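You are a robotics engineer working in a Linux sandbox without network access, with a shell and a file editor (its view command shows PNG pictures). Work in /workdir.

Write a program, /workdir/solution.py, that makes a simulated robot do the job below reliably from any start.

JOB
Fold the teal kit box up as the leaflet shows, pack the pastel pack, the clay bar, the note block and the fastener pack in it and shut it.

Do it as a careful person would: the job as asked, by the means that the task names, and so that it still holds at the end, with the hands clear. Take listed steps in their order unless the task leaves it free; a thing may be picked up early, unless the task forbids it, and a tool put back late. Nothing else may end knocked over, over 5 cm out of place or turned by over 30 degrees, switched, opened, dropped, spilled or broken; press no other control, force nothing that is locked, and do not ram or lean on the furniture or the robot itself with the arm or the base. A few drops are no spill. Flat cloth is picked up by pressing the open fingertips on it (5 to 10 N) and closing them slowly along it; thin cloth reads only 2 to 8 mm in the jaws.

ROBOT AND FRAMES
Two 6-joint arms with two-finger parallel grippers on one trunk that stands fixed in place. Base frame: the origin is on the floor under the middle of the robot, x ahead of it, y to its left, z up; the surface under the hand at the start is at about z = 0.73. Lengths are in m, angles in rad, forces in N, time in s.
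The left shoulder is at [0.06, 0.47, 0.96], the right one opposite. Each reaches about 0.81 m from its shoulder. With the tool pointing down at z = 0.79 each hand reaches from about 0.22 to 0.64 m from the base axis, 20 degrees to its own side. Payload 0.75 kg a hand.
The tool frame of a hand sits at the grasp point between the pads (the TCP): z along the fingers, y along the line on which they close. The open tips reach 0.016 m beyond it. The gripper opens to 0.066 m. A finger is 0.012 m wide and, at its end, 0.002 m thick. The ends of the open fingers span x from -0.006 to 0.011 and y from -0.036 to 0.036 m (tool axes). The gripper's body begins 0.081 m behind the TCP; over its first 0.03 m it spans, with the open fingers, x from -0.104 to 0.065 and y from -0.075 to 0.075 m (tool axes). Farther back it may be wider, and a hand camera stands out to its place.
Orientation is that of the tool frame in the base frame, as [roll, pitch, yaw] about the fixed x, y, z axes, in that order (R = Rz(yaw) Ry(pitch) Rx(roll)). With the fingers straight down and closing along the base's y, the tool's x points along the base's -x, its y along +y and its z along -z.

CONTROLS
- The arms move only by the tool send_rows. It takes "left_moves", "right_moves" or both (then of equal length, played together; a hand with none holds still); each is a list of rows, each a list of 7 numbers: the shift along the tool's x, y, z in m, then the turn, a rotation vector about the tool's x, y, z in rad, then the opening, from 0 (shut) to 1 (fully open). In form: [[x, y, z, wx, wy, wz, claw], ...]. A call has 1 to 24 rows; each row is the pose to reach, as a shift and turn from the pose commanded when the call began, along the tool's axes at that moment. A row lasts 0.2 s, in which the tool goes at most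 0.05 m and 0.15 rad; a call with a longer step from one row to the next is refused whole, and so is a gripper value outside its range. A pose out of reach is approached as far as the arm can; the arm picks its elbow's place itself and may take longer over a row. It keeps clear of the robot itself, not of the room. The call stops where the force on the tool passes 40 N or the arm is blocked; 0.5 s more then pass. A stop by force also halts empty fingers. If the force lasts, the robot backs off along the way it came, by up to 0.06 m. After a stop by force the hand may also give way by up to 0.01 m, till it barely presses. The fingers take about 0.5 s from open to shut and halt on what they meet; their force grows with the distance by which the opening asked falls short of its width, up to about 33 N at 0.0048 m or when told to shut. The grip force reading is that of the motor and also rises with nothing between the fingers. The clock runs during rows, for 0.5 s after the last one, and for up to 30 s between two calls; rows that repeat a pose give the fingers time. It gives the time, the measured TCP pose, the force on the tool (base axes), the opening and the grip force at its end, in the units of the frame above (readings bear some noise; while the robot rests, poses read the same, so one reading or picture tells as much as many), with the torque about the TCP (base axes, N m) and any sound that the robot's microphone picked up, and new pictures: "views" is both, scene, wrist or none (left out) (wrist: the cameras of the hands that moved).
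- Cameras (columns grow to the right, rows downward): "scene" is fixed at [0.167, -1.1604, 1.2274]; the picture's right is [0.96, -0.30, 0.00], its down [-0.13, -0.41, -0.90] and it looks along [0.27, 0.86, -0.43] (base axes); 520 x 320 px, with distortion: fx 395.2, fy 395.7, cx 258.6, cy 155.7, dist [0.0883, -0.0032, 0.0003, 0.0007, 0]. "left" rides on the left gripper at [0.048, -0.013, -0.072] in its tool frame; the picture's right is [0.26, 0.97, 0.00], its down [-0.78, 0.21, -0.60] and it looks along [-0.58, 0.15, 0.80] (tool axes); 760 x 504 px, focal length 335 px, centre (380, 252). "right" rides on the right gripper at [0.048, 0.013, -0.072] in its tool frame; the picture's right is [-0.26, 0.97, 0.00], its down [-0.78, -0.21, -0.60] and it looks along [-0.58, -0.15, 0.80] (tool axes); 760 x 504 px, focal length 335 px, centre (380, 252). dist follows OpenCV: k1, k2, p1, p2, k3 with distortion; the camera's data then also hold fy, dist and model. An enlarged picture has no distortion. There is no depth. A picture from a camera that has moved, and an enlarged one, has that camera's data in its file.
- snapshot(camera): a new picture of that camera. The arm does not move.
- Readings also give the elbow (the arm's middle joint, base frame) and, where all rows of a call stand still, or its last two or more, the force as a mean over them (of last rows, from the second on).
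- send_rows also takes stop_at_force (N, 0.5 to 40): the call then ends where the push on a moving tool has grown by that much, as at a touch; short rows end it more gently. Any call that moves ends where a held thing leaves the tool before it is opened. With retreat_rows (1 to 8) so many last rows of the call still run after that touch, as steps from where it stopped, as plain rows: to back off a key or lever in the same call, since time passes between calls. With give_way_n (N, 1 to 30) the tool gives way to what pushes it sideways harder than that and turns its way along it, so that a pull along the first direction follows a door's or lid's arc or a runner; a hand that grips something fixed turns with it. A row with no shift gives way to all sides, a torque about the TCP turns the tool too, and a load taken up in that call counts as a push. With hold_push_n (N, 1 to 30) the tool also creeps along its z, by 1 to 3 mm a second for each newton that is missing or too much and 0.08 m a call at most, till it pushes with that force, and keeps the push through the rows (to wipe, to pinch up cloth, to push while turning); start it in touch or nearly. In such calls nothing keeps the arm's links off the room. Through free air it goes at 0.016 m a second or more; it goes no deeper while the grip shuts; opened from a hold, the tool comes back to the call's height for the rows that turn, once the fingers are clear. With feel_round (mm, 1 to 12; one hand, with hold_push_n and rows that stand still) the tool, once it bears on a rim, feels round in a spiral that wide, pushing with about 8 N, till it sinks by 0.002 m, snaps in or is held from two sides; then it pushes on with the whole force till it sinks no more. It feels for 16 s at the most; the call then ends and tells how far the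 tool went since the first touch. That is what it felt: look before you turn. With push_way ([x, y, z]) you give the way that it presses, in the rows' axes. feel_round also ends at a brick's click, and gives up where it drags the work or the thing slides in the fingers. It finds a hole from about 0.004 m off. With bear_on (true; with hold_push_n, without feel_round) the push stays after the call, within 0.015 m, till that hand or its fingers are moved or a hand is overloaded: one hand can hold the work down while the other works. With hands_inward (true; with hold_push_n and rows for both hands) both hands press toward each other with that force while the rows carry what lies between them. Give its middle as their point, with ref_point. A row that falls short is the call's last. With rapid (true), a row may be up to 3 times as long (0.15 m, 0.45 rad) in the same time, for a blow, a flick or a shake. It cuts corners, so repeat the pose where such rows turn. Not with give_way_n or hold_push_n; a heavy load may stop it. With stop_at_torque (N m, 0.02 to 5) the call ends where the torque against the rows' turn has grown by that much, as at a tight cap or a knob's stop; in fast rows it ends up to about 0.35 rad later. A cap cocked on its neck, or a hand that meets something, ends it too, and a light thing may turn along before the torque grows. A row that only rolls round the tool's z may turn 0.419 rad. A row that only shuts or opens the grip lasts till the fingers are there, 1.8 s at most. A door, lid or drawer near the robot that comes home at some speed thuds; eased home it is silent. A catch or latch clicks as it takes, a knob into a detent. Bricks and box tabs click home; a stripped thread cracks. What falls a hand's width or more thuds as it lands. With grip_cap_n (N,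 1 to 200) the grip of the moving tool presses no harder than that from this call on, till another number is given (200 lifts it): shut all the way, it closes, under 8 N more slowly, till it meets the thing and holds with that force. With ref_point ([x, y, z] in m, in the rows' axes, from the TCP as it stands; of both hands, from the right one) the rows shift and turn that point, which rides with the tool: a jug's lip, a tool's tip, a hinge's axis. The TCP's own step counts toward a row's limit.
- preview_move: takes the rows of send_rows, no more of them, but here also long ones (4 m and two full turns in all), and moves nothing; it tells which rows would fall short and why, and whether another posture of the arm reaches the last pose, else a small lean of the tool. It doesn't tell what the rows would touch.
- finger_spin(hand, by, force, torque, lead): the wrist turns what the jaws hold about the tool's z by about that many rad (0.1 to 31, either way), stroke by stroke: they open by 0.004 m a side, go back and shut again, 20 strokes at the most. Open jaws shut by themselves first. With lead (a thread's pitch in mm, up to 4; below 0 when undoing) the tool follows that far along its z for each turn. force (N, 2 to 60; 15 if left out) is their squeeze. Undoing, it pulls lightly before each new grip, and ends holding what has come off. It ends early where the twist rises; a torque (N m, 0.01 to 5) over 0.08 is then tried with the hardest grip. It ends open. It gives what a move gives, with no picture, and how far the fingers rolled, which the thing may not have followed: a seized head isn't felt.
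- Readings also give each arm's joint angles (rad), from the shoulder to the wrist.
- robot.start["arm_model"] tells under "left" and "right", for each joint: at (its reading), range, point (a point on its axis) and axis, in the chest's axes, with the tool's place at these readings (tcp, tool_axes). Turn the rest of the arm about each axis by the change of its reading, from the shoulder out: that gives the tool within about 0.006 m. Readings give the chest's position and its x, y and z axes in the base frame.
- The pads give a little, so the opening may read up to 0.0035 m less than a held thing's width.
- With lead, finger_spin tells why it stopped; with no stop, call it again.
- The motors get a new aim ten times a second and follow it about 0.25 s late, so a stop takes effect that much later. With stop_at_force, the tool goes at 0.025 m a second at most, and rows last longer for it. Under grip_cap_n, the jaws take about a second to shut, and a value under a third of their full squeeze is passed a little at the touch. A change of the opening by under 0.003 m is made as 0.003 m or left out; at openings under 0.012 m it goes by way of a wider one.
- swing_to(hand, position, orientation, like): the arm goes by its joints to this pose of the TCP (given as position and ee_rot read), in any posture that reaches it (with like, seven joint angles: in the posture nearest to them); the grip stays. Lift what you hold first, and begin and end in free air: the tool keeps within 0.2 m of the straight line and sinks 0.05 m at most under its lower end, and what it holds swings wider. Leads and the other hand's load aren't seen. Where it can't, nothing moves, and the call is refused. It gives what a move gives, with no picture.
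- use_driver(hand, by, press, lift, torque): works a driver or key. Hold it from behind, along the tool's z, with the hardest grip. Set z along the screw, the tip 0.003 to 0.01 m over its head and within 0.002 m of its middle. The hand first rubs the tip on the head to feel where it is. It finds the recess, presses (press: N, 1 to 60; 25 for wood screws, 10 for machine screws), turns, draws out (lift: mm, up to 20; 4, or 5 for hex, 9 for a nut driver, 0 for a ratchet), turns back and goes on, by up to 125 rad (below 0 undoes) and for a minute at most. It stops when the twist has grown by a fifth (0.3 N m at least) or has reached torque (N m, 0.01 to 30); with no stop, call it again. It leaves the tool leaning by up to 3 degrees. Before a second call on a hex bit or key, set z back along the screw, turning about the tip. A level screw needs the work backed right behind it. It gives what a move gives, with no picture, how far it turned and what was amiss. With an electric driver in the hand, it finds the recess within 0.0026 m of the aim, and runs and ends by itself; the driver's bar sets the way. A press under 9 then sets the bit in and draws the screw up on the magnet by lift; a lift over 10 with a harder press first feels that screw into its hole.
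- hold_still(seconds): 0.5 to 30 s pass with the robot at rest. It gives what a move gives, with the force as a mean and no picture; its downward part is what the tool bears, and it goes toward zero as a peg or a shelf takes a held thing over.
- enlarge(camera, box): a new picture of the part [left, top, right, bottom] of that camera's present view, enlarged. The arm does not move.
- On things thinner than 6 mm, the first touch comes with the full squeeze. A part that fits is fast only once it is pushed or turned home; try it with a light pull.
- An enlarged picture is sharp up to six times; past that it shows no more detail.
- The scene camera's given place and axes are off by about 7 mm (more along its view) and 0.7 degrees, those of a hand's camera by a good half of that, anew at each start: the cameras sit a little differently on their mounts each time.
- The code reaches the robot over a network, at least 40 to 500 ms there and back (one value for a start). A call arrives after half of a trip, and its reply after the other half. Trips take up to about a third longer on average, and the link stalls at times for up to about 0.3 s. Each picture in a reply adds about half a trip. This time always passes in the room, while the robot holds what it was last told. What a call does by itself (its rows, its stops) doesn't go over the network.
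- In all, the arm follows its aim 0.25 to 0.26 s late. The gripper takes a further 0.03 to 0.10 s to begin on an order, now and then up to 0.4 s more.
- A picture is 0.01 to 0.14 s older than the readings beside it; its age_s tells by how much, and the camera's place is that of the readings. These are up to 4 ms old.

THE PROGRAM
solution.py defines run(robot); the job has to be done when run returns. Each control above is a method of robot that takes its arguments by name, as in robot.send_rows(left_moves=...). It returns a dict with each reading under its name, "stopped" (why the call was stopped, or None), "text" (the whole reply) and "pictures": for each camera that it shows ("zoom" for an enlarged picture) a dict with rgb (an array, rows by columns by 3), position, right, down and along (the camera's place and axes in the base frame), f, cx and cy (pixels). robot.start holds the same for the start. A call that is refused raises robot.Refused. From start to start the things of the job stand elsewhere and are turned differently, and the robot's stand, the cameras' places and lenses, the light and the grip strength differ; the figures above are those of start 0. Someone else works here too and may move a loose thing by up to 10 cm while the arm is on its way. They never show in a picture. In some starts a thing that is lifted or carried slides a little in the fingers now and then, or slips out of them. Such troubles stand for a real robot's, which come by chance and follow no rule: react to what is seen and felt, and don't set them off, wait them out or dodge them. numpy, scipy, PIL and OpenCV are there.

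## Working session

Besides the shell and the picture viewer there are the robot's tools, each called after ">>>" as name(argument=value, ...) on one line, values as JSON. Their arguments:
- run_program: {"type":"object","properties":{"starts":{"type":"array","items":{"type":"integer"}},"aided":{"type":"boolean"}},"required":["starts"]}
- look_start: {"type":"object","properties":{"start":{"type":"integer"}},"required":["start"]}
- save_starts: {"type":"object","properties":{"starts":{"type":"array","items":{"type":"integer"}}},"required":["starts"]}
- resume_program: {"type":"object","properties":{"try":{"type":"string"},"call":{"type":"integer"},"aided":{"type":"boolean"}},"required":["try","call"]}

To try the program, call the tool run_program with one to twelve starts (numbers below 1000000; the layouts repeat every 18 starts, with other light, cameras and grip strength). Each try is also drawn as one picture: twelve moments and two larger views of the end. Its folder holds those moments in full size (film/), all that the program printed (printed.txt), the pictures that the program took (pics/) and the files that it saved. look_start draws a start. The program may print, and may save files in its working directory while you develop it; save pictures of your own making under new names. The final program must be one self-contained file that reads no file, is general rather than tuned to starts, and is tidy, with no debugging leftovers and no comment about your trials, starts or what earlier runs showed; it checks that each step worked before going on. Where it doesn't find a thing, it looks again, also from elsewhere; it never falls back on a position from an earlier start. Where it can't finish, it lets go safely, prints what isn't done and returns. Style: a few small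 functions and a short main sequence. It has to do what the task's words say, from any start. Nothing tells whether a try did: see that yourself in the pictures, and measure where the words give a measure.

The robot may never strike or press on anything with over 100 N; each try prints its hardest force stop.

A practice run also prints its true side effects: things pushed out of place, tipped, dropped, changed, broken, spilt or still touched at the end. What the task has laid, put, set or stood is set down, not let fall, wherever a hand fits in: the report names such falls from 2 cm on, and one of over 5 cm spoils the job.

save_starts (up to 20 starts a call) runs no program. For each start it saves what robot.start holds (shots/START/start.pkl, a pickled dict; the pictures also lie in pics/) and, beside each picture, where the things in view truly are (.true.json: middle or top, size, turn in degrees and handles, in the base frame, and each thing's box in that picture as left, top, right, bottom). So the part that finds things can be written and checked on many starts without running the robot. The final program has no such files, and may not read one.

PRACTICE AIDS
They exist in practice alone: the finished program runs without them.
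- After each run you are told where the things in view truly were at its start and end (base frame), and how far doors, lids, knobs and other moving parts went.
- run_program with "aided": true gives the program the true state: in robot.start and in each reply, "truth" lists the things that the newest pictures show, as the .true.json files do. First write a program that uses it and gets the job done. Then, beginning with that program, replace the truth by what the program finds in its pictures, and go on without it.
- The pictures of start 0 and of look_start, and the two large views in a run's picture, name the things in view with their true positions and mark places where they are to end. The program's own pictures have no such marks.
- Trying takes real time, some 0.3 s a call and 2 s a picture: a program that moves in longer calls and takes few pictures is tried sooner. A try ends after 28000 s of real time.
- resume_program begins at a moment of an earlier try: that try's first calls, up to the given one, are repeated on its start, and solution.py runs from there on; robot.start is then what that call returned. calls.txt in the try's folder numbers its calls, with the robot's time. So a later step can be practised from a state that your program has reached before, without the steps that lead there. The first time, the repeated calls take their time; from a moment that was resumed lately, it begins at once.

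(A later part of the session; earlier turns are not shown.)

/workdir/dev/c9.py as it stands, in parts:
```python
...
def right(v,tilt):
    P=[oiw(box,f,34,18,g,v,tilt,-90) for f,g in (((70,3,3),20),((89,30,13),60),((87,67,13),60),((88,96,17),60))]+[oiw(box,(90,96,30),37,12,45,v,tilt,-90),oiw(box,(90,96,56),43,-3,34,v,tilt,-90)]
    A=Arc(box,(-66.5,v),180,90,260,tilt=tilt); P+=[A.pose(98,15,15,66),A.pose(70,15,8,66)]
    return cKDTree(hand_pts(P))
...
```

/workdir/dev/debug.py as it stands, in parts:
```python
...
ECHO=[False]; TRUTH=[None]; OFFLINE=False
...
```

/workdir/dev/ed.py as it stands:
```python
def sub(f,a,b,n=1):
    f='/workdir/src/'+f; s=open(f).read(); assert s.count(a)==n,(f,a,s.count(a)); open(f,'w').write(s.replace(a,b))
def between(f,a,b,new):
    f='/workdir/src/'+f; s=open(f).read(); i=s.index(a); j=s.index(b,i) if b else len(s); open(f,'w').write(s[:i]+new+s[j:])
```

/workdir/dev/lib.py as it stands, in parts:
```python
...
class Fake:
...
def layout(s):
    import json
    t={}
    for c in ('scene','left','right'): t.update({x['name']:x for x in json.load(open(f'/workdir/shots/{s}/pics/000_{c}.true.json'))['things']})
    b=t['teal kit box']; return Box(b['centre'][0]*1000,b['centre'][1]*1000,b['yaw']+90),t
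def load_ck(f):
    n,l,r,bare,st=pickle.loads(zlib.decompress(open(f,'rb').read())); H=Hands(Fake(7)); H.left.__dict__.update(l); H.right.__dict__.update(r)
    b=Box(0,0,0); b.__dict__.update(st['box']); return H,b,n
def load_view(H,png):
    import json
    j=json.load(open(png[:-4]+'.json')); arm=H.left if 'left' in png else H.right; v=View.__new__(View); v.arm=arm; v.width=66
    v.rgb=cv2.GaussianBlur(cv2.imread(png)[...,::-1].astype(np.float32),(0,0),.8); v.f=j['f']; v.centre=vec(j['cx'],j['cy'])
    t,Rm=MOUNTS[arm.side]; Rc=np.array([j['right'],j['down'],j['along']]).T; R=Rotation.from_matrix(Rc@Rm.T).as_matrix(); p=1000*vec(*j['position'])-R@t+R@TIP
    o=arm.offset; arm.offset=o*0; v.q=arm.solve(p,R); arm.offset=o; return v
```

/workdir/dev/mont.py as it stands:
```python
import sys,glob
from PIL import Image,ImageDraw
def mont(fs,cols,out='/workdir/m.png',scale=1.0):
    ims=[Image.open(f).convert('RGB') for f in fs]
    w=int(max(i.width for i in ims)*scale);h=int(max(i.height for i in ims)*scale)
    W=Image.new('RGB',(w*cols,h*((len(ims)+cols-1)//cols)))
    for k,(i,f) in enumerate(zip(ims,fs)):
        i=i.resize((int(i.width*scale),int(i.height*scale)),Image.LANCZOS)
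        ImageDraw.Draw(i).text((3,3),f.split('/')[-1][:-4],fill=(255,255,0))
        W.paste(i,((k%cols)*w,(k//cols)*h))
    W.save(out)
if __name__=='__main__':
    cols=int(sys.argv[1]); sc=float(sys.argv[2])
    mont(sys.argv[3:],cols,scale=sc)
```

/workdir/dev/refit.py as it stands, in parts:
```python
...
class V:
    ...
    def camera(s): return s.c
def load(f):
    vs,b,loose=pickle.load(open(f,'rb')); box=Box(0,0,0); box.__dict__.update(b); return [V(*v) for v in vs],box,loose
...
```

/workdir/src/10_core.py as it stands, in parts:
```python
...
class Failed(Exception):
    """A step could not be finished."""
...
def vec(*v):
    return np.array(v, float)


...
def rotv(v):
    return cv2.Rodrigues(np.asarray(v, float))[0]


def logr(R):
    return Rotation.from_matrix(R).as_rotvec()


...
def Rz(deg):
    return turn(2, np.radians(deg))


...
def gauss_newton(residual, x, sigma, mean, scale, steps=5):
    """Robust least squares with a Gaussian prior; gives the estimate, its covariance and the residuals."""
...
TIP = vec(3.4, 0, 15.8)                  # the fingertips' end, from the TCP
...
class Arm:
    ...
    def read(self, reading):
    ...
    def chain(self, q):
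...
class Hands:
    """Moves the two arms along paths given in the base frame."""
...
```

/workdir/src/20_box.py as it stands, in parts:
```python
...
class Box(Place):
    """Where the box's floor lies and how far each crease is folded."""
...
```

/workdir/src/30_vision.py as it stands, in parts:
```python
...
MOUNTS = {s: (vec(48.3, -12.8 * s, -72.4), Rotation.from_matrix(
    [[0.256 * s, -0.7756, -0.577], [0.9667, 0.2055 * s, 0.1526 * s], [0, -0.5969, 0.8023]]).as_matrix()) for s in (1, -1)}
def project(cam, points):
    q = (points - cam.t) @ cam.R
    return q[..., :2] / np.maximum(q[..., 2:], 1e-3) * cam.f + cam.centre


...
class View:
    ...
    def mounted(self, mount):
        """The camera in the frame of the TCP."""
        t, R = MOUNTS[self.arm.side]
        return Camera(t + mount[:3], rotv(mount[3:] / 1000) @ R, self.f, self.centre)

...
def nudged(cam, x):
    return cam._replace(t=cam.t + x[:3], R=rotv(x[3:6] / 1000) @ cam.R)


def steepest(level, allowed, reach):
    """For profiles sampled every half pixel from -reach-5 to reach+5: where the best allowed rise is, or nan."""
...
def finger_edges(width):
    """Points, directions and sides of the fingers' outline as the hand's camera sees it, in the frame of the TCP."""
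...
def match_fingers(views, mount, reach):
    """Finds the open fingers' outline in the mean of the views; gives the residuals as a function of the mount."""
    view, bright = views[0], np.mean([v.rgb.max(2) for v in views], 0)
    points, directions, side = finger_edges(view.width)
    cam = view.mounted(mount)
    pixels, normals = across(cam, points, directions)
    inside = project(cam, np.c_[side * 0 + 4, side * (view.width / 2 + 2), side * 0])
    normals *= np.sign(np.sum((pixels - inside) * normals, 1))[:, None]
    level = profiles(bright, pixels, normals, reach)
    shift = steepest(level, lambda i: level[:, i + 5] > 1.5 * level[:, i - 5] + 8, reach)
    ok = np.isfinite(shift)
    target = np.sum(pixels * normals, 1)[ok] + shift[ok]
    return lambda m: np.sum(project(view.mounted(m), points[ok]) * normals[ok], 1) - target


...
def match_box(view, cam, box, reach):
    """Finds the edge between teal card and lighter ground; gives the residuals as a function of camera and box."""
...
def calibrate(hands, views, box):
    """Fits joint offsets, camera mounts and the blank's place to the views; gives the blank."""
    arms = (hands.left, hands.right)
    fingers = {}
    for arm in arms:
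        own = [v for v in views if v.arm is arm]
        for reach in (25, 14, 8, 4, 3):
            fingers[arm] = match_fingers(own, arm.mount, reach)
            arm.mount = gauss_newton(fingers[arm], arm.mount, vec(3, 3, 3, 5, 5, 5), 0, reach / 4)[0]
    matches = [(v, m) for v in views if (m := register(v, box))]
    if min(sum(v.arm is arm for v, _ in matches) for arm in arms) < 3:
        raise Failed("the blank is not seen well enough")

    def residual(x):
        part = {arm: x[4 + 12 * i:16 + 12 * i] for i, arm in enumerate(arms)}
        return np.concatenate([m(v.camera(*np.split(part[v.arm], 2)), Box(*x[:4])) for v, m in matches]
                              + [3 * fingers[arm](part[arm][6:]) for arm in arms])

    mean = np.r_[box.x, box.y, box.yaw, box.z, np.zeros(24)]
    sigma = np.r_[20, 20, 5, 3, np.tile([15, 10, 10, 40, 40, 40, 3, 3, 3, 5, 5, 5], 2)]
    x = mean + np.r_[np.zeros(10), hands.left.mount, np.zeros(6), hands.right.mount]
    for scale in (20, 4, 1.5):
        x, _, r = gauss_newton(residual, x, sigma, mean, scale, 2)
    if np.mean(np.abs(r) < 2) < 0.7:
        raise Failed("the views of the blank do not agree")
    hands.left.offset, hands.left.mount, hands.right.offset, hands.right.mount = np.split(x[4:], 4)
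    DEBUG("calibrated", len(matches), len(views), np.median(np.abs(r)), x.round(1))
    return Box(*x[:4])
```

```bash
cd /workdir && cat > dev/calstat.py <<'E'
import sys,re,glob,pickle,zlib,numpy as np
np.set_printoptions(precision=1,suppress=True,linewidth=220)
for d in sys.argv[1:]:
    try: n,l,r,b,st=pickle.loads(zlib.decompress(open(d+'/ck_0.pkl','rb').read()))
    except Exception as e: print(d,e); continue
    t=open(d+'/log.txt').read(); z={'l':[],'r':[]}
    for line in t.split('\n'):
        if 'turned:' in line:
            for a,p in re.findall(r'\|([lr]) (-?\d+ -?\d+ -?\d+) e',line):
                p=list(map(int,p.split()))
                if p[2]<16: z[a].append(p[2])
    print(d[5:],'z%.1f'%st['box']['z'],'L',l['mount'][:3],z['l'],'R',r['mount'][:3],r['mount'][3:].round(),r['offset'].round(),z['r'])
E
python3 dev/calstat.py runs/065_start* runs/067_start* runs/076_start*; for s in 1 2 4 8; do grep -oE "(lid|back|top)=[0-9]+" runs/067_start$s/log.txt | tail -4 | tr '\n' ' '; grep -oE "(wall top|box lid|back wall) middle [^;]*" runs/067_start$s/*.txt | tail -3 | cut -c1-140; echo; done
```

```text
065_start0 z731.1 L [ 0.1 -5.2 -1.3] [5, 5, 4, 6] R [-0.   0.2  5.2] [ 4. -2. -3.] [-38.  -5.   1.  53.  45.  51.] [5, 5]
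065_start1 z731.5 L [ 0.6  2.7 -1.6] [3, 3, 4] R [ 1.7  2.2 -1.9] [ 2. -3.  7.] [ 13.  -1.   1. -61.  -6.  51.] [5, 5]
065_start3 z730.7 L [-2.6  0.9 -1.1] [3, 4, 5] R [-2.6  1.2 -0.2] [ 3. -2.  4.] [ -1.   2.  -7.  14. -12.  29.] [5, 5]
065_start5 z732.6 L [ 4.8  1.5 -1.9] [4, 3, 2, 5] R [-1.5 -2.  -0.1] [ 4. -5. -3.] [  7.   1. -12.  17.  20.   7.] [3, 3]
067_start1 z731.9 L [ 0.6  2.8 -1.7] [3, 2, 5, 4] R [ 1.8  2.3 -1.9] [ 3. -3.  7.] [ 12.  -4.   3. -60.  -8.  48.] [6, 6]
067_start2 z730.6 L [ 1.2  6.  -1.1] [4, 3, 4, 5] R [-4.8  0.5  4.6] [ 3. -1.  4.] [ -1.  -1.  -2.  25. -27.  -9.] [4, 4]
067_start3 z731.2 L [-2.6  0.9 -1.1] [3, 3, 4] R [-2.6  1.1 -0.2] [ 3. -2.  3.] [ -2.  -0.  -4.  15. -12.  27.] [5, 5, 5]
067_start4 z733.7 L [-4.2  3.3  1.3] [2, 2, 2, 4] R [-4.3  0.7 -1.9] [-3.  6.  2.] [  6.  -6.  -1.  38. -12.   7.] [5, 4]
067_start6 z732.8 L [3.4 2.4 2. ] [4, 4, 3, 5] R [-3.2 -3.   5.4] [ 3. -4.  3.] [-2. -5.  1. 14. 11. 30.] [5, 5]
067_start8 z731.4 L [ 0.  -1.  -0.2] [3, 3, 3, 5] R [1.  0.6 0.4] [-5.  6. -0.] [  3.  -7.   9.   2. -21.  53.] [4, 5]
076_start10 z731.4 L [ 3.5 -1.1 -3.6] [4, 3, 4, 5] R [1.3 0.6 2.3] [-6. -1.  5.] [-11.  -4.   3.  21. -11.  11.] [5, 4]
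076_start11 z730.5 L [ 3.3 -1.8 -0.1] [4, 4] R [-2.6 -0.4  2.2] [ -9.   1. -16.] [ 10. -16.  13. -28.   2. 104.] [10, 10]
076_start12 z730.9 L [ 2.2  0.4 -4.8] [4, 4, 5, 5] R [-6.3  3.   0.7] [ 3.  3. -0.] [-12.   1.  -6. -10.   2.  -9.] [5, 5]
076_start13 z730.6 L [-2.3 -3.5 -1.9] [5, 5, 5, 3, 6] R [-0.5 -1.2 -0.1] [-8.  3. -4.] [ -7.  -4.   4.   0.   7. -25.] [5, 5]
076_start14 z731.6 L [ 4.2 -1.7 -0.7] [3, 3, 3, 5] R [-2.   3.4  6.2] [-2. 13.  6.] [ -8.  -6.   3.  57. -44.  34.] [5, 5]
076_start15 z732.1 L [ 3.1 -0.3  0.4] [3, 3, 3, 5] R [-0.4 -5.6  2.3] [-5. -4.  3.] [ 22.  -3.   1. -51.  17. 123.] [6, 6]
076_start16 z729.9 L [ 0.   2.8 -5.2] [4, 4, 4, 6] R [-2.1  1.   2.7] [-4.  4.  3.] [ -9. -13.  11.   4. -23. -17.] [8, 8]
076_start17 z730.1 L [ 1.3 -1.7 -2.5] [4, 4, 5, 6] R [ 2.7 -3.8 -1.8] [ 4. -3. -0.] [ -8.  -0.  -3.  15.   0. -14.] [5, 5]
076_start9 z732.2 L [-1.8 -3.4  2.6] [4, 4] R [-1.3 -1.1  0.8] [-10.  11.  -5.] [  7. -16.   2. -12.  12. -42.] []
lid=93 lid=96 back=87 lid=94 
lid=93 back=89 lid=90 back=87 
lid=93 back=87 lid=92 back=87 
back=87 lid=96 back=87 lid=92 
```

```bash
cd /workdir && for s in 9 11 16 10; do for c in left right; do python3 -c "
import json;j=json.load(open('shots/$s/pics/000_$c.json'));print($s,'$c',{k:v for k,v in j.items() if k not in('position','right','down','along')})"; done; done; ls runs/076_start11/pics | head -30
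```

```text
9 left {'f': 335.3, 'cx': 380.0, 'cy': 252.0, 'age_s': 0.042}
9 right {'f': 335.3, 'cx': 380.0, 'cy': 252.0, 'age_s': 0.046}
11 left {'f': 335.3, 'cx': 380.0, 'cy': 252.0, 'age_s': 0.033}
11 right {'f': 335.3, 'cx': 380.0, 'cy': 252.0, 'age_s': 0.049}
16 left {'f': 335.3, 'cx': 380.0, 'cy': 252.0, 'age_s': 0.044}
16 right {'f': 335.3, 'cx': 380.0, 'cy': 252.0, 'age_s': 0.047}
10 left {'f': 335.3, 'cx': 380.0, 'cy': 252.0, 'age_s': 0.015}
10 right {'f': 335.3, 'cx': 380.0, 'cy': 252.0, 'age_s': 0.022}
000_left.json
000_left.png
000_right.json
000_right.png
000_scene.json
000_scene.png
007_right.json
007_right.png
011_right.json
011_right.png
014_right.json
014_right.png
018_right.json
018_right.png
021_right.json
021_right.png
025_right.json
025_right.png
029_right.json
029_right.png
033_right.json
033_right.png
038_left.json
038_left.png
042_left.json
042_left.png
046_left.json
046_left.png
049_left.json
049_left.png
```

```bash
cd /workdir && cat > /tmp/t2.py <<'E'
import sys
exec(open('/workdir/dev/lib.py').read()); OFFLINE=True; ECHO[0]=False
def run1(d,s):
    H,box,n=load_ck(f'runs/{d}/ck_0.pkl'); tb,_=layout(s%18)
    fs=sorted(f for f in glob.glob(f'runs/{d}/pics/0[0-5]*.png') if '000_' not in f and 'scene' not in f)
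    fs=[f for f in fs if 'right' in f][1:8]
    views=[load_view(H,f) for f in fs]; arm=H.right
    print(d,'true',round(tb.x),round(tb.y),'est %.1f %.1f %.1f'%(box.x,box.y,box.z))
    for v,f in zip(views,fs):
        start,x=v.camera(),np.zeros(6)
        for reach in (12,6,3):
            match=match_box(v,nudged(start,x),box,reach)
            x,_,r=gauss_newton(lambda y:match(nudged(start,y),box),x,vec(12,12,8,50,50,50),0,reach/4,4)
        print('  ',f[-13:],x,len(r),np.median(np.abs(r)).round(2),'q',(v.q*10).round())
    m=match_fingers(views,arm.mount,3); r=m(arm.mount); print('  fingers',len(r),np.median(np.abs(r)).round(2),arm.mount)
    x=gauss_newton(m,arm.mount,vec(5,5,5,5,5,5),0,.75)[0]; print('  alone',x,np.median(np.abs(m(x))).round(2))
for d,s in (('076_start11',11),('076_start9',9),('076_start10',10)): run1(d,s)
E
python3 /tmp/t2.py
```

```text
076_start11 true 328 -143 est 324.2 -141.9 730.5
   011_right.png [ -2.1   7.5  -0.1 -22.7   1.4   2.2] 173 0.11 q [ 8.  5. 13.  2. 16.  7.]
   014_right.png [-0.7 -0.1 -0.7 -5.5  4.4 12.2] 122 0.43 q [ 7.  2. 20.  4.  8. 15.]
   018_right.png [-5.9  0.7  1.7 -9.6 -2.  -2.8] 139 0.16 q [  6.   2.  21.   6.   7. -11.]
   021_right.png [ -5.7   5.4  -0.4 -21.4  -5.3  -1.1] 143 0.16 q [10.  4. 19. -2.  9.  6.]
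   025_right.png [ -2.8   8.3  -3.3 -27.6   0.2  -1.1] 135 0.1 q [10.  6. 13. -1. 14. 12.]
   029_right.png [ -3.4   6.1   0.8 -23.5  -2.6  -5.4] 145 0.18 q [11.  1. 23. -8.  4. 24.]
   033_right.png [ -3.2   3.8   1.  -13.6  -2.5   4.3] 152 0.16 q [ 6.  7. 11.  3. 17. -1.]
  fingers 70 0.47 [ -2.6  -0.4   2.2  -9.5   1.  -15.9]
  alone [-2.8  0.7  3.1  1.9 -0.1 -8.7] 0.58
076_start9 true 325 -136 est 324.6 -134.8 732.2
   011_right.png [ -0.5   3.5   0.5 -13.5   0.3  -0.4] 189 0.16 q [ 8.  5. 13.  2. 16.  7.]
   014_right.png [-0.6  0.6 -0.5 -9.3 -0.8  4.6] 153 0.27 q [ 7.  2. 20.  4.  8. 15.]
   018_right.png [-2.8 -2.3 -2.3  5.8 -4.1 -9. ] 128 0.32 q [  6.   2.  21.   6.   7. -11.]
   022_right.png [ -3.7   2.8   0.1 -14.5  -3.5  -3.4] 143 0.2 q [10.  4. 18. -2.  9.  6.]
   025_right.png [ -0.6   4.6  -0.8 -17.    4.2  -1.1] 145 0.18 q [10.  7. 13. -1. 14. 12.]
   029_right.png [ -1.8   5.8   1.3 -22.2   2.5 -10.2] 146 0.1 q [11.  1. 23. -8.  4. 24.]
   033_right.png [ -1.5   3.4   1.2 -15.8  -4.4  -4.1] 175 0.25 q [ 6.  7. 11.  3. 17. -1.]
  fingers 55 0.79 [-1.3 -1.1  0.8 -9.8 10.9 -4.7]
  alone [-1.4 -0.5  2.9  0.6  1.4 -0.2] 0.25
076_start10 true 357 -181 est 359.8 -182.8 731.4
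   011_right.png [-3.  -0.7 -0.3  0.2 -1.9 -1.4] 173 0.16 q [ 6.  5. 14.  2. 15.  6.]
   014_right.png [ 1.2 -0.  -0.6 -1.1  6.6 -2.6] 115 0.15 q [ 5.  1. 20.  4.  8. 13.]
   018_right.png [ 0.1 -0.6 -3.5 10.3  1.8 -2.8] 168 0.26 q [  3.   2.  21.   6.   7. -13.]
   022_right.png [-3.3 -0.6 -0.3 -0.6 -1.9 -0.4] 156 0.12 q [ 8.  3. 20. -2.  8.  4.]
   025_right.png [-1.6 -3.4 -2.7  1.4 -3.9  3.6] 130 0.11 q [ 9.  5. 15. -2. 13. 11.]
   029_right.png [ 0.6  0.9 -0.6 -5.9  0.4  4.7] 150 0.44 q [ 9.  0. 24. -8.  3. 22.]
   033_right.png [-3.8 -0.7 -0.3  0.6 -2.8 -1.5] 174 0.17 q [ 5.  7. 11.  2. 17. -2.]
  fingers 80 0.11 [ 1.3  0.6  2.3 -5.9 -1.   5.4]
  alone [ 1.3  0.6  2.4 -4.4 -0.6  4.9] 0.12
```

```bash
cd /workdir && cat > /tmp/t3.py <<'E'
import sys
exec(open('/workdir/dev/lib.py').read()); OFFLINE=True; ECHO[0]=False
out={}
for d in sorted(glob.glob('runs/076_start*')+glob.glob('runs/067_start*')):
    H,box,n=load_ck(f'{d}/ck_0.pkl'); box=Box(box.x,box.y,box.yaw,730.)
    fs=sorted(f for f in glob.glob(f'{d}/pics/0[0-6]*.png') if '000_' not in f and 'scene' not in f and int(f.split('/')[-1][:3])<=n+15)
    R=[f for f in fs if 'right' in f]; L=[f for f in fs if 'left' in f][:7]
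    last=int(L[0].split('/')[-1][:3]); R=[f for f in R if int(f.split('/')[-1][:3])<last]
    rec={'box':(box.x,box.y,box.yaw)}
    for arm,F in ((H.right,R),(H.left,L)):
        views=[load_view(H,f) for f in F]; rows=[]
        for v in views:
            start,x=v.camera(),np.zeros(6)
            for reach in (20,12,6,3,2):
                match=match_box(v,nudged(start,x),box,reach)
                x,C,r=gauss_newton(lambda y:match(nudged(start,y),box),x,vec(30,30,30,150,150,150),0,reach/4,4)
            c=nudged(start,x); rows.append((v.q,c.t,c.R,np.linalg.inv(C)*4,np.median(np.abs(r)),len(r)))
        m0=arm.mount*0
        for reach in (25,14,8,4,3,2):
            m=match_fingers(views,m0,reach); m0,C,r=gauss_newton(m,m0,vec(30,30,30,50,50,50) if reach<4 else vec(3,3,3,5,5,5),0,reach/4)
        rec[arm.name]=(rows,m0,np.linalg.inv(C)*4,np.median(np.abs(r)),arm.offset,arm.mount)
    out[d]=rec
pickle.dump(out,open('/tmp/cal.pkl','wb'))
E
time python3 /tmp/t3.py
cat > /tmp/t4.py <<'E'
exec(open('/workdir/dev/lib.py').read()); OFFLINE=True
from scipy.optimize import least_squares
D=pickle.load(open('/tmp/cal.pkl','rb')); H=Hands(Fake(7))
def weight(arm,q):
    tip,R,points,axes=arm.chain(q)
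    cam=tip+R@vec(15,0,-110)
    return sum(share*np.cross(axes,p-points)[:,2]*(np.arange(6)<=last) for share,p,last in ((0.5,points[2],1),(0.35,points[4],2),(0.15,cam,5)))/1000
def fitm(arm,rec,kind):
    rows,m0,Hm,_,off,mnt=rec[arm.name]; Ls=[np.linalg.cholesky(r[3]).T for r in rows]; Lm=np.linalg.cholesky(Hm).T; W=[weight(arm,r[0]) for r in rows]
    def res(x):
        o=[]
        for (q,t,R,_,_,_),Lc,w in zip(rows,Ls,W):
            e=x[15:21]; dq=x[:6].copy()
            if kind=='flex': dq+=e*w/vec(1,.3,.15,.01,.015,.003)
            if kind=='play': dq+=e*np.sign(w)*(0,0,0,1,1,1)
            if kind=='scale': dq+=e*(q-rows[0][0])
            p,Rt=arm.chain(q+dq/1000)[:2]; mt,mR=MOUNTS[arm.side]; ct=p+Rt@(mt+x[6:9]-TIP); cR=Rt@rotv(x[9:12]/1000)@mR
            if kind=='base': Q=rotv(e[3:]/1000); ct=arm.shoulder+Q@(ct-arm.shoulder)+e[:3]/3; cR=Q@cR
            Q=Rz(x[14]); c0=vec(*rec['box'][:2],730); ct=Q@(ct-c0)+c0+(x[12],x[13],0); cR=Q@cR
            o.append(Lc@np.r_[ct-t,1000*logr(cR@R.T)])
        return np.concatenate(o+[Lm@(x[6:12]-m0),x/np.r_[15,10,10,40,40,40,3,3,3,5,5,5,5,5,1,[15]*6]])
    s=least_squares(res,np.zeros(21)); return s.x,np.sqrt(2*s.cost/len(rows))
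for d,rec in D.items():
    for arm in (H.right,H.left):
        rs={k:fitm(arm,rec,k) for k in ('none','flex','play','scale','base')}
        print(d[5:],arm.name[0],' '.join(f'{k}={v[1]:.1f}' for k,v in rs.items()),'fing %.2f'%rec[arm.name][3],rs['none'][0][:3].round(),rs['play'][0][18:].round(),rs['flex'][0][16:].round())
E
time python3 /tmp/t4.py
```

```text
067_start1 r none=9.5 flex=8.9 play=9.1 scale=8.9 base=8.2 fing 0.09 [10.  2.  0.] [1. 0. 0.] [ 7. -2.  4.  6. -8.]
067_start1 l none=8.3 flex=6.7 play=7.6 scale=6.3 base=4.6 fing 0.10 [  4.   7. -20.] [ 3.  0. -0.] [ 3.  6.  6.  1. -2.]
067_start2 r none=9.5 flex=9.0 play=9.4 scale=8.1 base=8.2 fing 0.08 [ 0. -1. -0.] [ 1. -0. -1.] [ 1. -4. -1.  5.  3.]
067_start2 l none=6.7 flex=5.0 play=6.1 scale=4.8 base=5.9 fing 0.07 [ 5. -1.  6.] [1. 0. 2.] [-10.   3.   3.  -1.   4.]
067_start3 r none=2.9 flex=2.5 play=2.7 scale=2.0 base=2.3 fing 0.08 [-1.  2. -6.] [ 0.  0. -1.] [ 1.  2.  2.  1. -4.]
067_start3 l none=4.8 flex=4.5 play=4.8 scale=4.5 base=3.6 fing 0.06 [12. -2. -8.] [-0.  0.  1.] [ 2. -2.  3.  1. -1.]
067_start4 r none=6.2 flex=5.8 play=5.7 scale=5.2 base=5.2 fing 0.09 [ 5. -1.  2.] [ 1.  1. -1.] [ 4.  1.  4.  3. -5.]
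067_start4 l none=7.3 flex=6.9 play=7.0 scale=6.3 base=7.3 fing 0.08 [-22.   4.   9.] [-0.  0.  2.] [-3. -1. -1.  0.  7.]
067_start6 r none=4.9 flex=3.9 play=4.2 scale=3.8 base=4.1 fing 0.09 [-4.  1.  1.] [ 0.  1. -1.] [ 4.  2.  4.  3. -8.]
067_start6 l none=4.5 flex=3.7 play=3.8 scale=3.4 base=3.4 fing 0.11 [-22.   2.   6.] [-0. -1.  1.] [ 0.  1. -0. -4.  1.]
067_start8 r none=7.9 flex=6.7 play=7.8 scale=6.9 base=7.8 fing 0.08 [ 1. -5. 10.] [ 1. -0. -1.] [  4.  -7.   2.   2. -14.]
067_start8 l none=5.2 flex=4.8 play=5.1 scale=4.1 base=4.6 fing 0.08 [-11.   4.  -3.] [-0. -0.  1.] [ 2. -2.  2.  0. -1.]
076_start10 r none=8.7 flex=7.2 play=8.3 scale=7.1 base=8.6 fing 0.07 [-7. -0.  0.] [ 1.  0. -1.] [  3.  -8.   3.   5. -11.]
076_start10 l none=6.6 flex=5.9 play=6.2 scale=5.6 base=5.8 fing 0.06 [-10.   6. -11.] [1. 1. 1.] [ 0. 12.  3. -1.  2.]
076_start11 r none=10.3 flex=9.0 play=9.7 scale=7.8 base=10.2 fing 0.18 [  8. -11.  13.] [-0. -2.  0.] [ 5.  2.  1. -8.  1.]
076_start11 l none=8.2 flex=7.0 play=7.5 scale=6.2 base=7.0 fing 0.07 [5. 1. 8.] [1. 2. 0.] [-1. -5.  2.  5. -2.]
076_start12 r none=5.1 flex=4.1 play=4.2 scale=3.4 base=4.4 fing 0.08 [-9.  5. -8.] [-1.  1. -0.] [ 5. -3. -2.  3. -3.]
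076_start12 l none=6.3 flex=5.2 play=5.6 scale=5.4 base=5.0 fing 0.06 [  1.   4. -12.] [0. 1. 1.] [ 2.  2.  4.  4. -1.]
076_start13 r none=5.0 flex=4.6 play=4.5 scale=4.4 base=4.5 fing 0.06 [-4. -5.  7.] [-1.  1.  0.] [ 2.  1. -2.  2.  1.]
076_start13 l none=6.6 flex=6.1 play=6.3 scale=5.4 base=5.8 fing 0.08 [ 7. -1.  8.] [ 1.  1. -1.] [-1.  0.  3.  1. -4.]
076_start14 r none=7.0 flex=5.4 play=6.0 scale=5.7 base=6.1 fing 0.08 [-4. -4.  4.] [ 1.  1. -1.] [ 3.  3.  6.  7. -6.]
076_start14 l none=7.6 flex=6.1 play=7.0 scale=6.3 base=6.3 fing 0.09 [-0. -3. 10.] [-0.  2.  0.] [ 1. -7. -2. 10.  4.]
076_start15 r none=4.1 flex=3.3 play=3.9 scale=3.6 base=2.7 fing 0.07 [7. 2. 1.] [ 1. -0. -0.] [ 5.  4.  5.  0. -2.]
076_start15 l none=4.5 flex=3.5 play=3.6 scale=2.8 base=3.7 fing 0.08 [-23.   4.  -2.] [-0. -1.  0.] [ 1.  1. -1. -5. -1.]
076_start16 r none=11.2 flex=9.8 play=10.9 scale=7.8 base=10.2 fing 0.20 [ -5. -12.  12.] [ 0. -1.  2.] [13. -2.  8. -1. -8.]
076_start16 l none=6.5 flex=5.2 play=6.3 scale=4.4 base=5.1 fing 0.08 [11. -3.  5.] [ 1.  0. -0.] [ 0. -0.  6.  2. -3.]
076_start17 r none=5.7 flex=5.4 play=5.4 scale=5.2 base=5.3 fing 0.06 [-7. -1. -1.] [-0.  1.  1.] [ 2. -6. -0. -0.  2.]
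076_start17 l none=5.7 flex=5.2 play=5.3 scale=5.4 base=5.2 fing 0.06 [-4.  1. -2.] [-1.  1.  1.] [2. 2. 1. 4. 1.]
076_start9 r none=11.8 flex=9.5 play=11.3 scale=8.2 base=10.9 fing 0.17 [  3. -13.   7.] [-2. -0.  0.] [ 4.  4. -9. -7.  5.]
076_start9 l none=5.9 flex=5.5 play=5.8 scale=4.8 base=5.5 fing 0.07 [-20.   4.   1.] [-0.  1.  0.] [ 1. -4.  2.  3. -1.]
real	0m33.438s
user	0m33.192s
sys	0m0.209s

real	0m29.584s
user	0m29.700s
sys	0m0.052s
```

```bash
cd /workdir && python3 dev/mont.py 2 0.8 runs/076_start11/pics/014_right.png runs/076_start10/pics/014_right.png runs/076_start9/pics/018_right.png runs/076_start16/pics/018_right.png; cat runs/076_start11/pics/014_right.json | tr -d ' \n'
```

```text
{"position":[0.3229,-0.1467,0.9777],"right":[0.9653,0.245,0.0896],"down":[0.2091,-0.932,0.2959],"along":[0.1561,-0.267,-0.9509],"f":335.3,"cx":380.0,"cy":252.0,"age_s":0.05}
```

View /workdir/m.png

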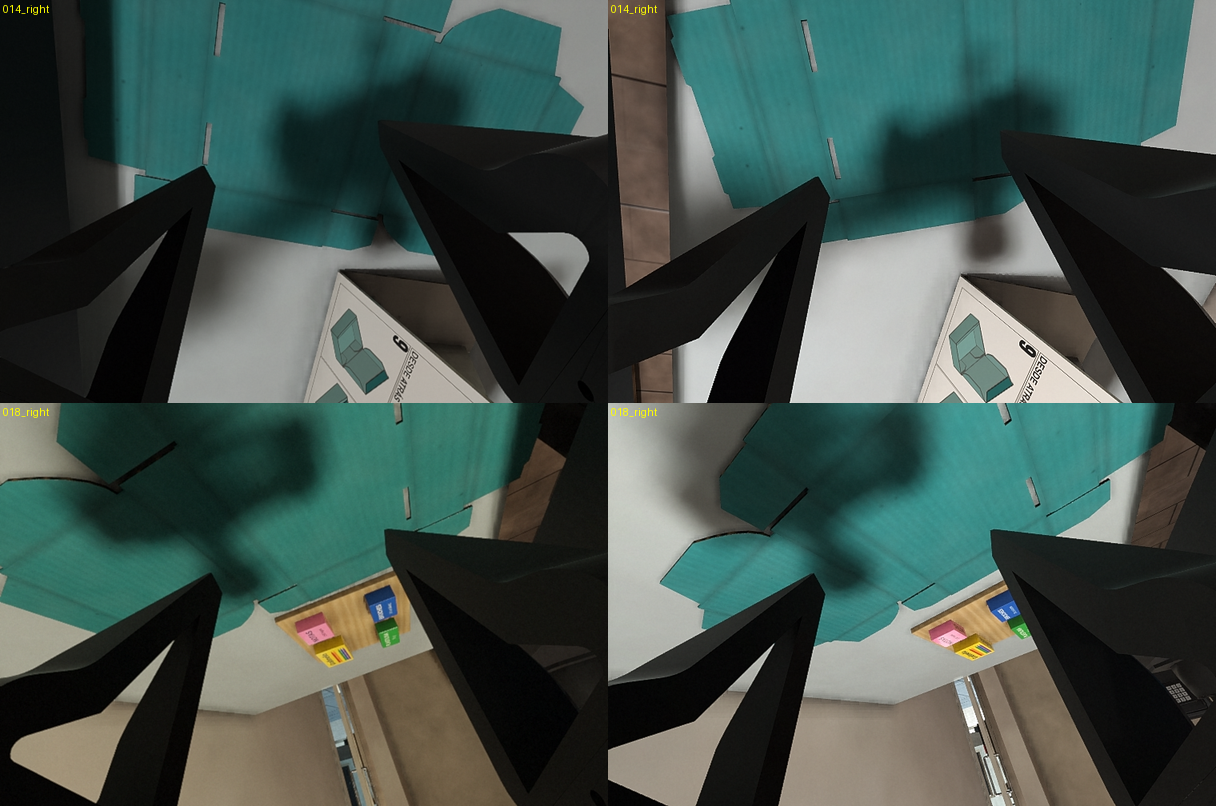

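```bash
cd /workdir && cat > /tmp/t5.py <<'E'
exec(open('/workdir/dev/lib.py').read()); OFFLINE=True; ECHO[0]=False
from scipy.optimize import least_squares
def run1(d,which):
    H,box,n=load_ck(f'runs/{d}/ck_0.pkl'); box=Box(box.x,box.y,box.yaw,730.)
    fs=sorted(f for f in glob.glob(f'runs/{d}/pics/0[0-6]*.png') if '000_' not in f and 'scene' not in f)
    L=[f for f in fs if 'left' in f][:7]; last=int(L[0].split('/')[-1][:3]); R=[f for f in fs if 'right' in f and int(f.split('/')[-1][:3])<last]
    arm=H.right if which=='r' else H.left; views=[load_view(H,f) for f in (R if which=='r' else L)]; M=[]
    for v in views:
        start,x=v.camera(),np.zeros(6)
        for reach in (20,12,6,3,2):
            match=match_box(v,nudged(start,x),box,reach)
            x,C,r=gauss_newton(lambda y:match(nudged(start,y),box),x,vec(30,30,30,150,150,150),0,reach/4,4)
        M.append(match)
    m0=arm.mount
    for reach in (8,4,3,2):
        fm=match_fingers(views,m0,reach); m0,C,r=gauss_newton(fm,m0,vec(3,3,3,5,5,5),0,reach/4)
    def res(x,kind):
        o=[]
        for v in views: v.f=335.3*(1+x[15]/1000*('f' in kind)); v.centre=vec(380,252)+x[16:18]*('c' in kind)
        b=Box(box.x+x[12],box.y+x[13],box.yaw+x[14],730.)
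        for v,m in zip(views,M): o.append(m(v.camera(x[:6],x[6:12]),b)+x[18]*('b' in kind))
        return np.concatenate(o+[fm(x[6:12])+x[19]*('b' in kind),.3*x/np.r_[15,10,10,40,40,40,3,3,3,5,5,5,5,5,1,30,10,10,1,1]])
    for kind in ('','f','c','b','fcb'):
        s=least_squares(res,np.r_[arm.offset,arm.mount,np.zeros(8)],args=(kind,),loss='soft_l1',f_scale=.3)
        print(d,which,kind.ljust(3),'med %.2f'%np.median(np.abs(s.fun)),s.x[:6].round(),s.x[6:9],s.x[9:12].round(),s.x[15:])
for d,w in (('076_start11','r'),('076_start9','r'),('076_start16','r'),('076_start10','r'),('076_start11','l')): run1(d,w)
E
time python3 /tmp/t5.py
```

```text
076_start11 r     med 0.24 [  8.  -0.   4. -32.   7.  78.] [-1.1  3.5 -2.2] [-1. -3.  2.] [0. 0. 0. 0. 0.]
076_start11 r f   med 0.20 [  9.   1.   3. -31.   7.  80.] [-1.7  3.  -0.9] [-1. -4.  0.] [-7.8  0.   0.   0.   0. ]
076_start11 r c   med 0.23 [  9.  -1.   4. -32.   7.  78.] [-1.1  3.5 -2.3] [-1. -5.  2.] [ 0.  -0.1  0.9  0.   0. ]
076_start11 r b   med 0.28 [  8.   2.   3. -32.   7.  74.] [-1.4  2.4 -2.5] [-3. -2.  3.] [ 0.   0.  -0.  -0.3 -2.9]
076_start11 r fcb med 0.26 [  8.   3.   1. -32.   8.  78.] [-2.   1.7 -1.8] [-2. -5.  1.] [-7.3 -0.7  1.1 -0.2 -3.5]
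076_start9 r     med 0.26 [  4.   0.  -4. -15.  13. -57.] [ 0.3  2.  -2.6] [-1.  7.  4.] [0. 0. 0. 0. 0.]
076_start9 r f   med 0.30 [  3.   1.  -4. -15.  13. -72.] [-1.4  2.3 -1.3] [-1.  8. 20.] [-8.8  0.   0.   0.   0. ]
076_start9 r c   med 0.26 [  4.   0.  -4. -15.  13. -57.] [ 0.3  2.  -2.6] [-1.  6.  4.] [-0.  -0.1  0.3  0.   0. ]
076_start9 r b   med 0.30 [  3.   2.  -4. -15.  13. -61.] [-0.6  1.1 -2.5] [-3. 10.  7.] [-0.  -0.   0.  -0.7 -1.5]
076_start9 r fcb med 0.31 [  3.   3.  -5. -15.  13. -69.] [-2.2  0.5 -1.4] [-1. 10. 16.] [-8.5 -1.7  1.  -0.8 -2.2]
076_start16 r     med 0.26 [ -5.  -5.   7.   2. -20. -19.] [-0.5  3.1  0.2] [1. 0. 5.] [0. 0. 0. 0. 0.]
076_start16 r f   med 0.31 [ -5.  -4.   6.   3. -20. -47.] [-3.7  3.5  2.9] [ 0.  3. 33.] [-16.1   0.    0.    0.    0. ]
076_start16 r c   med 0.25 [ -5.  -5.   6.   3. -20. -18.] [-0.4  3.2  0.1] [ 0. -2.  3.] [0.  0.6 0.6 0.  0. ]
076_start16 r b   med 0.27 [ -5.  -4.   6.   3. -20. -25.] [-1.6  2.6  0.7] [-1.  3. 12.] [ 0.  -0.  -0.  -0.9 -0.7]
076_start16 r fcb med 0.29 [ -5.  -3.   5.   3. -19. -36.] [-3.   2.5  1.6] [ 1.  1. 22.] [-8.6 -0.6  1.6 -0.8 -1.1]
076_start10 r     med 0.22 [ -7.  -2.   3.  20. -12.   6.] [1.2 0.8 3. ] [-5. -2.  8.] [0. 0. 0. 0. 0.]
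076_start10 r f   med 0.22 [ -7.  -2.   3.  20. -12.   6.] [1.2 0.8 3. ] [-5. -2.  8.] [0. 0. 0. 0. 0.]
076_start10 r c   med 0.22 [ -7.  -1.   2.  21. -12.   6.] [1.2 0.8 2.8] [-7. -5.  5.] [-0.   1.4  1.   0.   0. ]
076_start10 r b   med 0.22 [ -7.  -4.   5.  21. -13.   9.] [0.9 0.7 4.4] [-6. -1.  8.] [-0.  -0.  -0.  -0.5  1.5]
076_start10 r fcb med 0.19 [ -7.  -3.   3.  21. -13.   8.] [1.3 0.8 2.8] [-6. -4.  6.] [ 7.6  1.   1.8 -0.9  0.7]
076_start11 l     med 0.27 [ 4. -1. 12. -2.  9. 52.] [ 3.2 -1.8  0.1] [-12.   4.   0.] [0. 0. 0. 0. 0.]
076_start11 l f   med 0.27 [ 4. -1. 12. -2.  9. 52.] [ 3.2 -1.8  0.1] [-12.   4.   0.] [0.1 0.  0.  0.  0. ]
076_start11 l c   med 0.28 [ 4. -2. 12. -2.  9. 52.] [ 3.1 -1.8  0.1] [-13.   1.   0.] [-0.  -0.1  1.3  0.   0. ]
076_start11 l b   med 0.28 [ 5. -3. 13. -2.  9. 50.] [ 2.8 -1.6  1.8] [-12.   4.   1.] [ 0.  -0.   0.  -0.4  1.4]
076_start11 l fcb med 0.24 [ 5. -4. 14. -2.  9. 49.] [ 2.8 -1.5  1.3] [-14.   0.   1.] [ 2.7  0.4  2.4 -0.8  1.2]
real	0m18.202s
user	0m31.476s
sys	0m0.124s
```

```bash
cd /workdir && cat > /tmp/t6.py <<'E'
exec(open('/workdir/dev/lib.py').read()); OFFLINE=True; ECHO[0]=False
ims=[]
for d,alt in (('076_start11',vec(-1.1,3.5,-2.2,-1,-3,2)),('076_start9',vec(.3,2,-2.6,-1,7,4))):
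    H,box,n=load_ck(f'runs/{d}/ck_0.pkl')
    fs=sorted(f for f in glob.glob(f'runs/{d}/pics/0[0-6]*.png') if '000_' not in f and 'scene' not in f)
    L=[f for f in fs if 'left' in f][:7]; last=int(L[0].split('/')[-1][:3]); R=[f for f in fs if 'right' in f and int(f.split('/')[-1][:3])<last]
    views=[load_view(H,f) for f in R[-7:]]; b=np.mean([v.rgb.max(2) for v in views],0)
    im=cv2.cvtColor(cv2.resize(np.clip(b*2.2,0,255).astype(np.uint8),None,fx=3,fy=3),cv2.COLOR_GRAY2BGR)
    for m,c in ((H.right.mount,(0,0,255)),(alt,(0,255,0))):
        for p in project(views[0].mounted(m),finger_edges(66)[0]): cv2.circle(im,tuple((p*3).round().astype(int)),2,c,-1)
    ims.append(im[400:950,480:1900])
cv2.imwrite('m.png',np.vstack(ims))
E
python3 /tmp/t6.py
```

```text
(no output)
```

View /workdir/m.png

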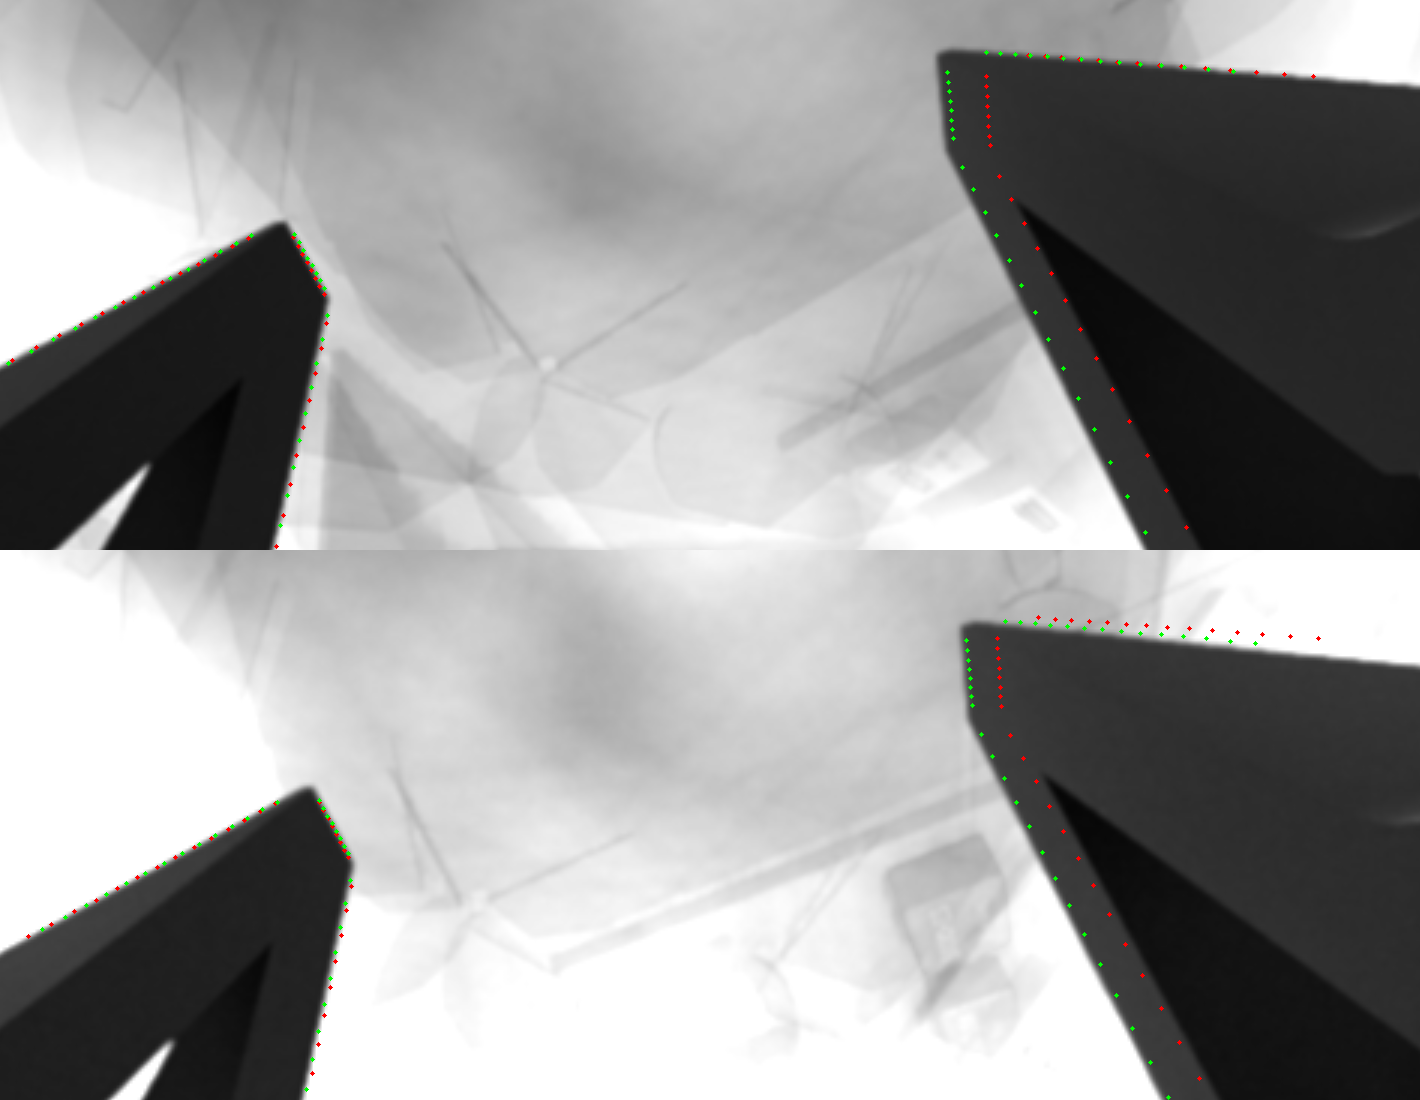

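```bash
cd /workdir && python3 - <<'E'
exec(open('dev/ed.py').read())
sub('30_vision.py','''    shift = steepest(level, lambda i: level[:, i + 5] > 1.5 * level[:, i - 5] + 8, reach)''',
'''    shift = steepest(level, lambda i: level[:, i + 5] > np.maximum(1.5 * level[:, i - 5], 0.55 * np.median(bright)), reach)''')
sub('30_vision.py','''        for reach in (25, 14, 8, 4, 3):
            fingers[arm] = match_fingers(own, arm.mount, reach)
            arm.mount = gauss_newton(fingers[arm], arm.mount, vec(3, 3, 3, 5, 5, 5), 0, reach / 4)[0]
''','''        for reach in (45, 25, 14, 8, 4, 3):
            fingers[arm] = match_fingers(own, arm.mount, reach)
            arm.mount, _, r = gauss_newton(fingers[arm], arm.mount, vec(3, 3, 3, 5, 5, 5), 0, reach / 4)
        DEBUG("  fingers", arm.name, np.sum(np.abs(r) < 1), len(r), np.median(np.abs(r)) * 10, arm.mount)
        if np.sum(np.abs(r) < 1) < 62:
            raise Failed(f"the {arm.name} fingers are not seen well enough")
''')
E
cat > /tmp/t7.py <<'E'
exec(open('/workdir/dev/lib.py').read()); OFFLINE=True; ECHO[0]=False
LOG=[]
def DEBUG(*a):
    if a[0]=='  fingers': LOG.append(f'{a[1][0]} {a[2]}/{a[3]}')
for d in sorted(glob.glob('runs/076_start*')+glob.glob('runs/067_start*')+glob.glob('runs/065_start[05]')):
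    H,box,n=load_ck(f'{d}/ck_0.pkl')
    fs=sorted(f for f in glob.glob(f'{d}/pics/0[0-6]*.png') if '000_' not in f and 'scene' not in f)
    L=[f for f in fs if 'left' in f][:7]; last=int(L[0].split('/')[-1][:3]); R=[f for f in fs if 'right' in f and int(f.split('/')[-1][:3])<last][-7:]
    views=[load_view(H,f) for f in R+L]; old=H.right.offset[1],H.right.mount[:3]
    for a in (H.left,H.right): a.offset=np.zeros(6); a.mount=np.zeros(6)
    LOG.clear()
    try: b=calibrate(H,views,Box(box.x+5,box.y-5,box.yaw+2)); print(d[5:],LOG,'z %.1f'%b.z,'R',H.right.offset[:3].round(),H.right.mount[:3],'was',round(old[0]),old[1],'L',H.left.offset[:3].round(),H.left.mount[:3])
    except Failed as e: print(d,LOG,e)
E
time python3 /tmp/t7.py
```

```text
065_start0 ['l 80/80', 'r 80/80'] z 730.8 R [-37.  -3.  -0.] [0.  0.2 5.3] was -5 [-0.   0.2  5.2] L [-1. -7.  5.] [ 0.1 -5.2 -1.3]
065_start5 ['l 80/80', 'r 80/80'] z 733.0 R [  5.  -1. -10.] [-1.4 -2.1 -0. ] was 1 [-1.5 -2.  -0.1] L [-12.  -0.  11.] [ 4.8  1.5 -1.9]
067_start1 ['l 80/80', 'r 80/80'] z 731.5 R [15. -3.  2.] [ 1.8  2.2 -1.9] was -4 [ 1.8  2.3 -1.9] L [  5.   3. -17.] [ 0.6  2.7 -1.7]
067_start2 ['l 80/80', 'r 80/80'] z 730.3 R [-1. -0. -2.] [-4.7  0.5  4.5] was -1 [-4.8  0.5  4.6] L [ 6. -1.  6.] [ 1.3  6.  -1.3]
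067_start3 ['l 80/80', 'r 80/80'] z 731.0 R [-3.  0. -5.] [-2.7  1.1 -0.1] was 0 [-2.6  1.1 -0.2] L [15. -5. -6.] [-2.6  0.9 -0.9]
067_start4 ['l 80/80', 'r 80/80'] z 732.6 R [ 8. -3. -2.] [-4.3  0.7 -1.9] was -6 [-4.3  0.7 -1.9] L [-26.  -0.  10.] [-4.2  3.2  1.3]
067_start6 ['l 80/80', 'r 80/80'] z 733.0 R [-3. -4. -1.] [-3.2 -3.   5.2] was -5 [-3.2 -3.   5.4] L [-27.  -1.   5.] [3.6 2.5 1.9]
067_start8 ['l 80/80', 'r 80/80'] z 731.6 R [ 4. -6.  8.] [1.1 0.6 0.3] was -7 [1.  0.6 0.4] L [-13.   2.  -2.] [ 0.1 -1.1 -0.3]
076_start10 ['l 80/80', 'r 80/80'] z 731.1 R [-11.  -3.   2.] [1.3 0.6 2.5] was -4 [1.3 0.6 2.3] L [-10.   3.  -7.] [ 3.4 -1.  -3.4]
076_start11 ['l 80/80', 'r 80/80'] z 731.7 R [11.  1. -1.] [-0.9  4.3 -3.1] was -16 [-2.6 -0.4  2.2] L [ 7. -2. 10.] [ 3.2 -1.8 -0.1]
076_start12 ['l 80/80', 'r 80/80'] z 730.8 R [-13.   3.  -7.] [-6.2  3.1  0.6] was 1 [-6.3  3.   0.7] L [ -1.   1. -10.] [ 2.3  0.4 -4.9]
076_start13 ['l 80/80', 'r 80/80'] z 731.2 R [-4. -6.  5.] [-0.4 -1.3 -0.1] was -4 [-0.5 -1.2 -0.1] L [ 8. -3.  8.] [-2.3 -3.5 -1.8]
076_start14 ['l 80/80', 'r 80/80'] z 730.4 R [-8. -1.  1.] [-2.   3.4  6.4] was -6 [-2.   3.4  6.2] L [ 2. -4. 11.] [ 4.1 -1.7 -0.6]
076_start15 ['l 80/80', 'r 80/80'] z 732.4 R [21. -3.  0.] [-0.4 -5.6  2.3] was -3 [-0.4 -5.6  2.3] L [-29.   1.  -3.] [ 3.1 -0.3  0.4]
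076_start16 ['l 80/80', 'r 80/80'] z 730.7 R [-6. -2.  3.] [ 0.5  3.4 -0.8] was -13 [-2.1  1.   2.7] L [13. -4.  5.] [-0.1  2.9 -5.1]
076_start17 ['l 80/80', 'r 80/80'] z 730.2 R [-10.  -1.  -3.] [ 2.6 -3.8 -1.7] was 0 [ 2.7 -3.8 -1.8] L [-5.  1. -1.] [ 1.3 -1.5 -2.4]
076_start9 ['l 80/80', 'r 80/80'] z 731.9 R [ 5. -0. -7.] [ 0.9  2.1 -3.3] was -16 [-1.3 -1.1  0.8] L [-24.   1.   1.] [-1.9 -3.4  2.8]
real	0m58.302s
user	1m8.040s
sys	0m0.143s
```

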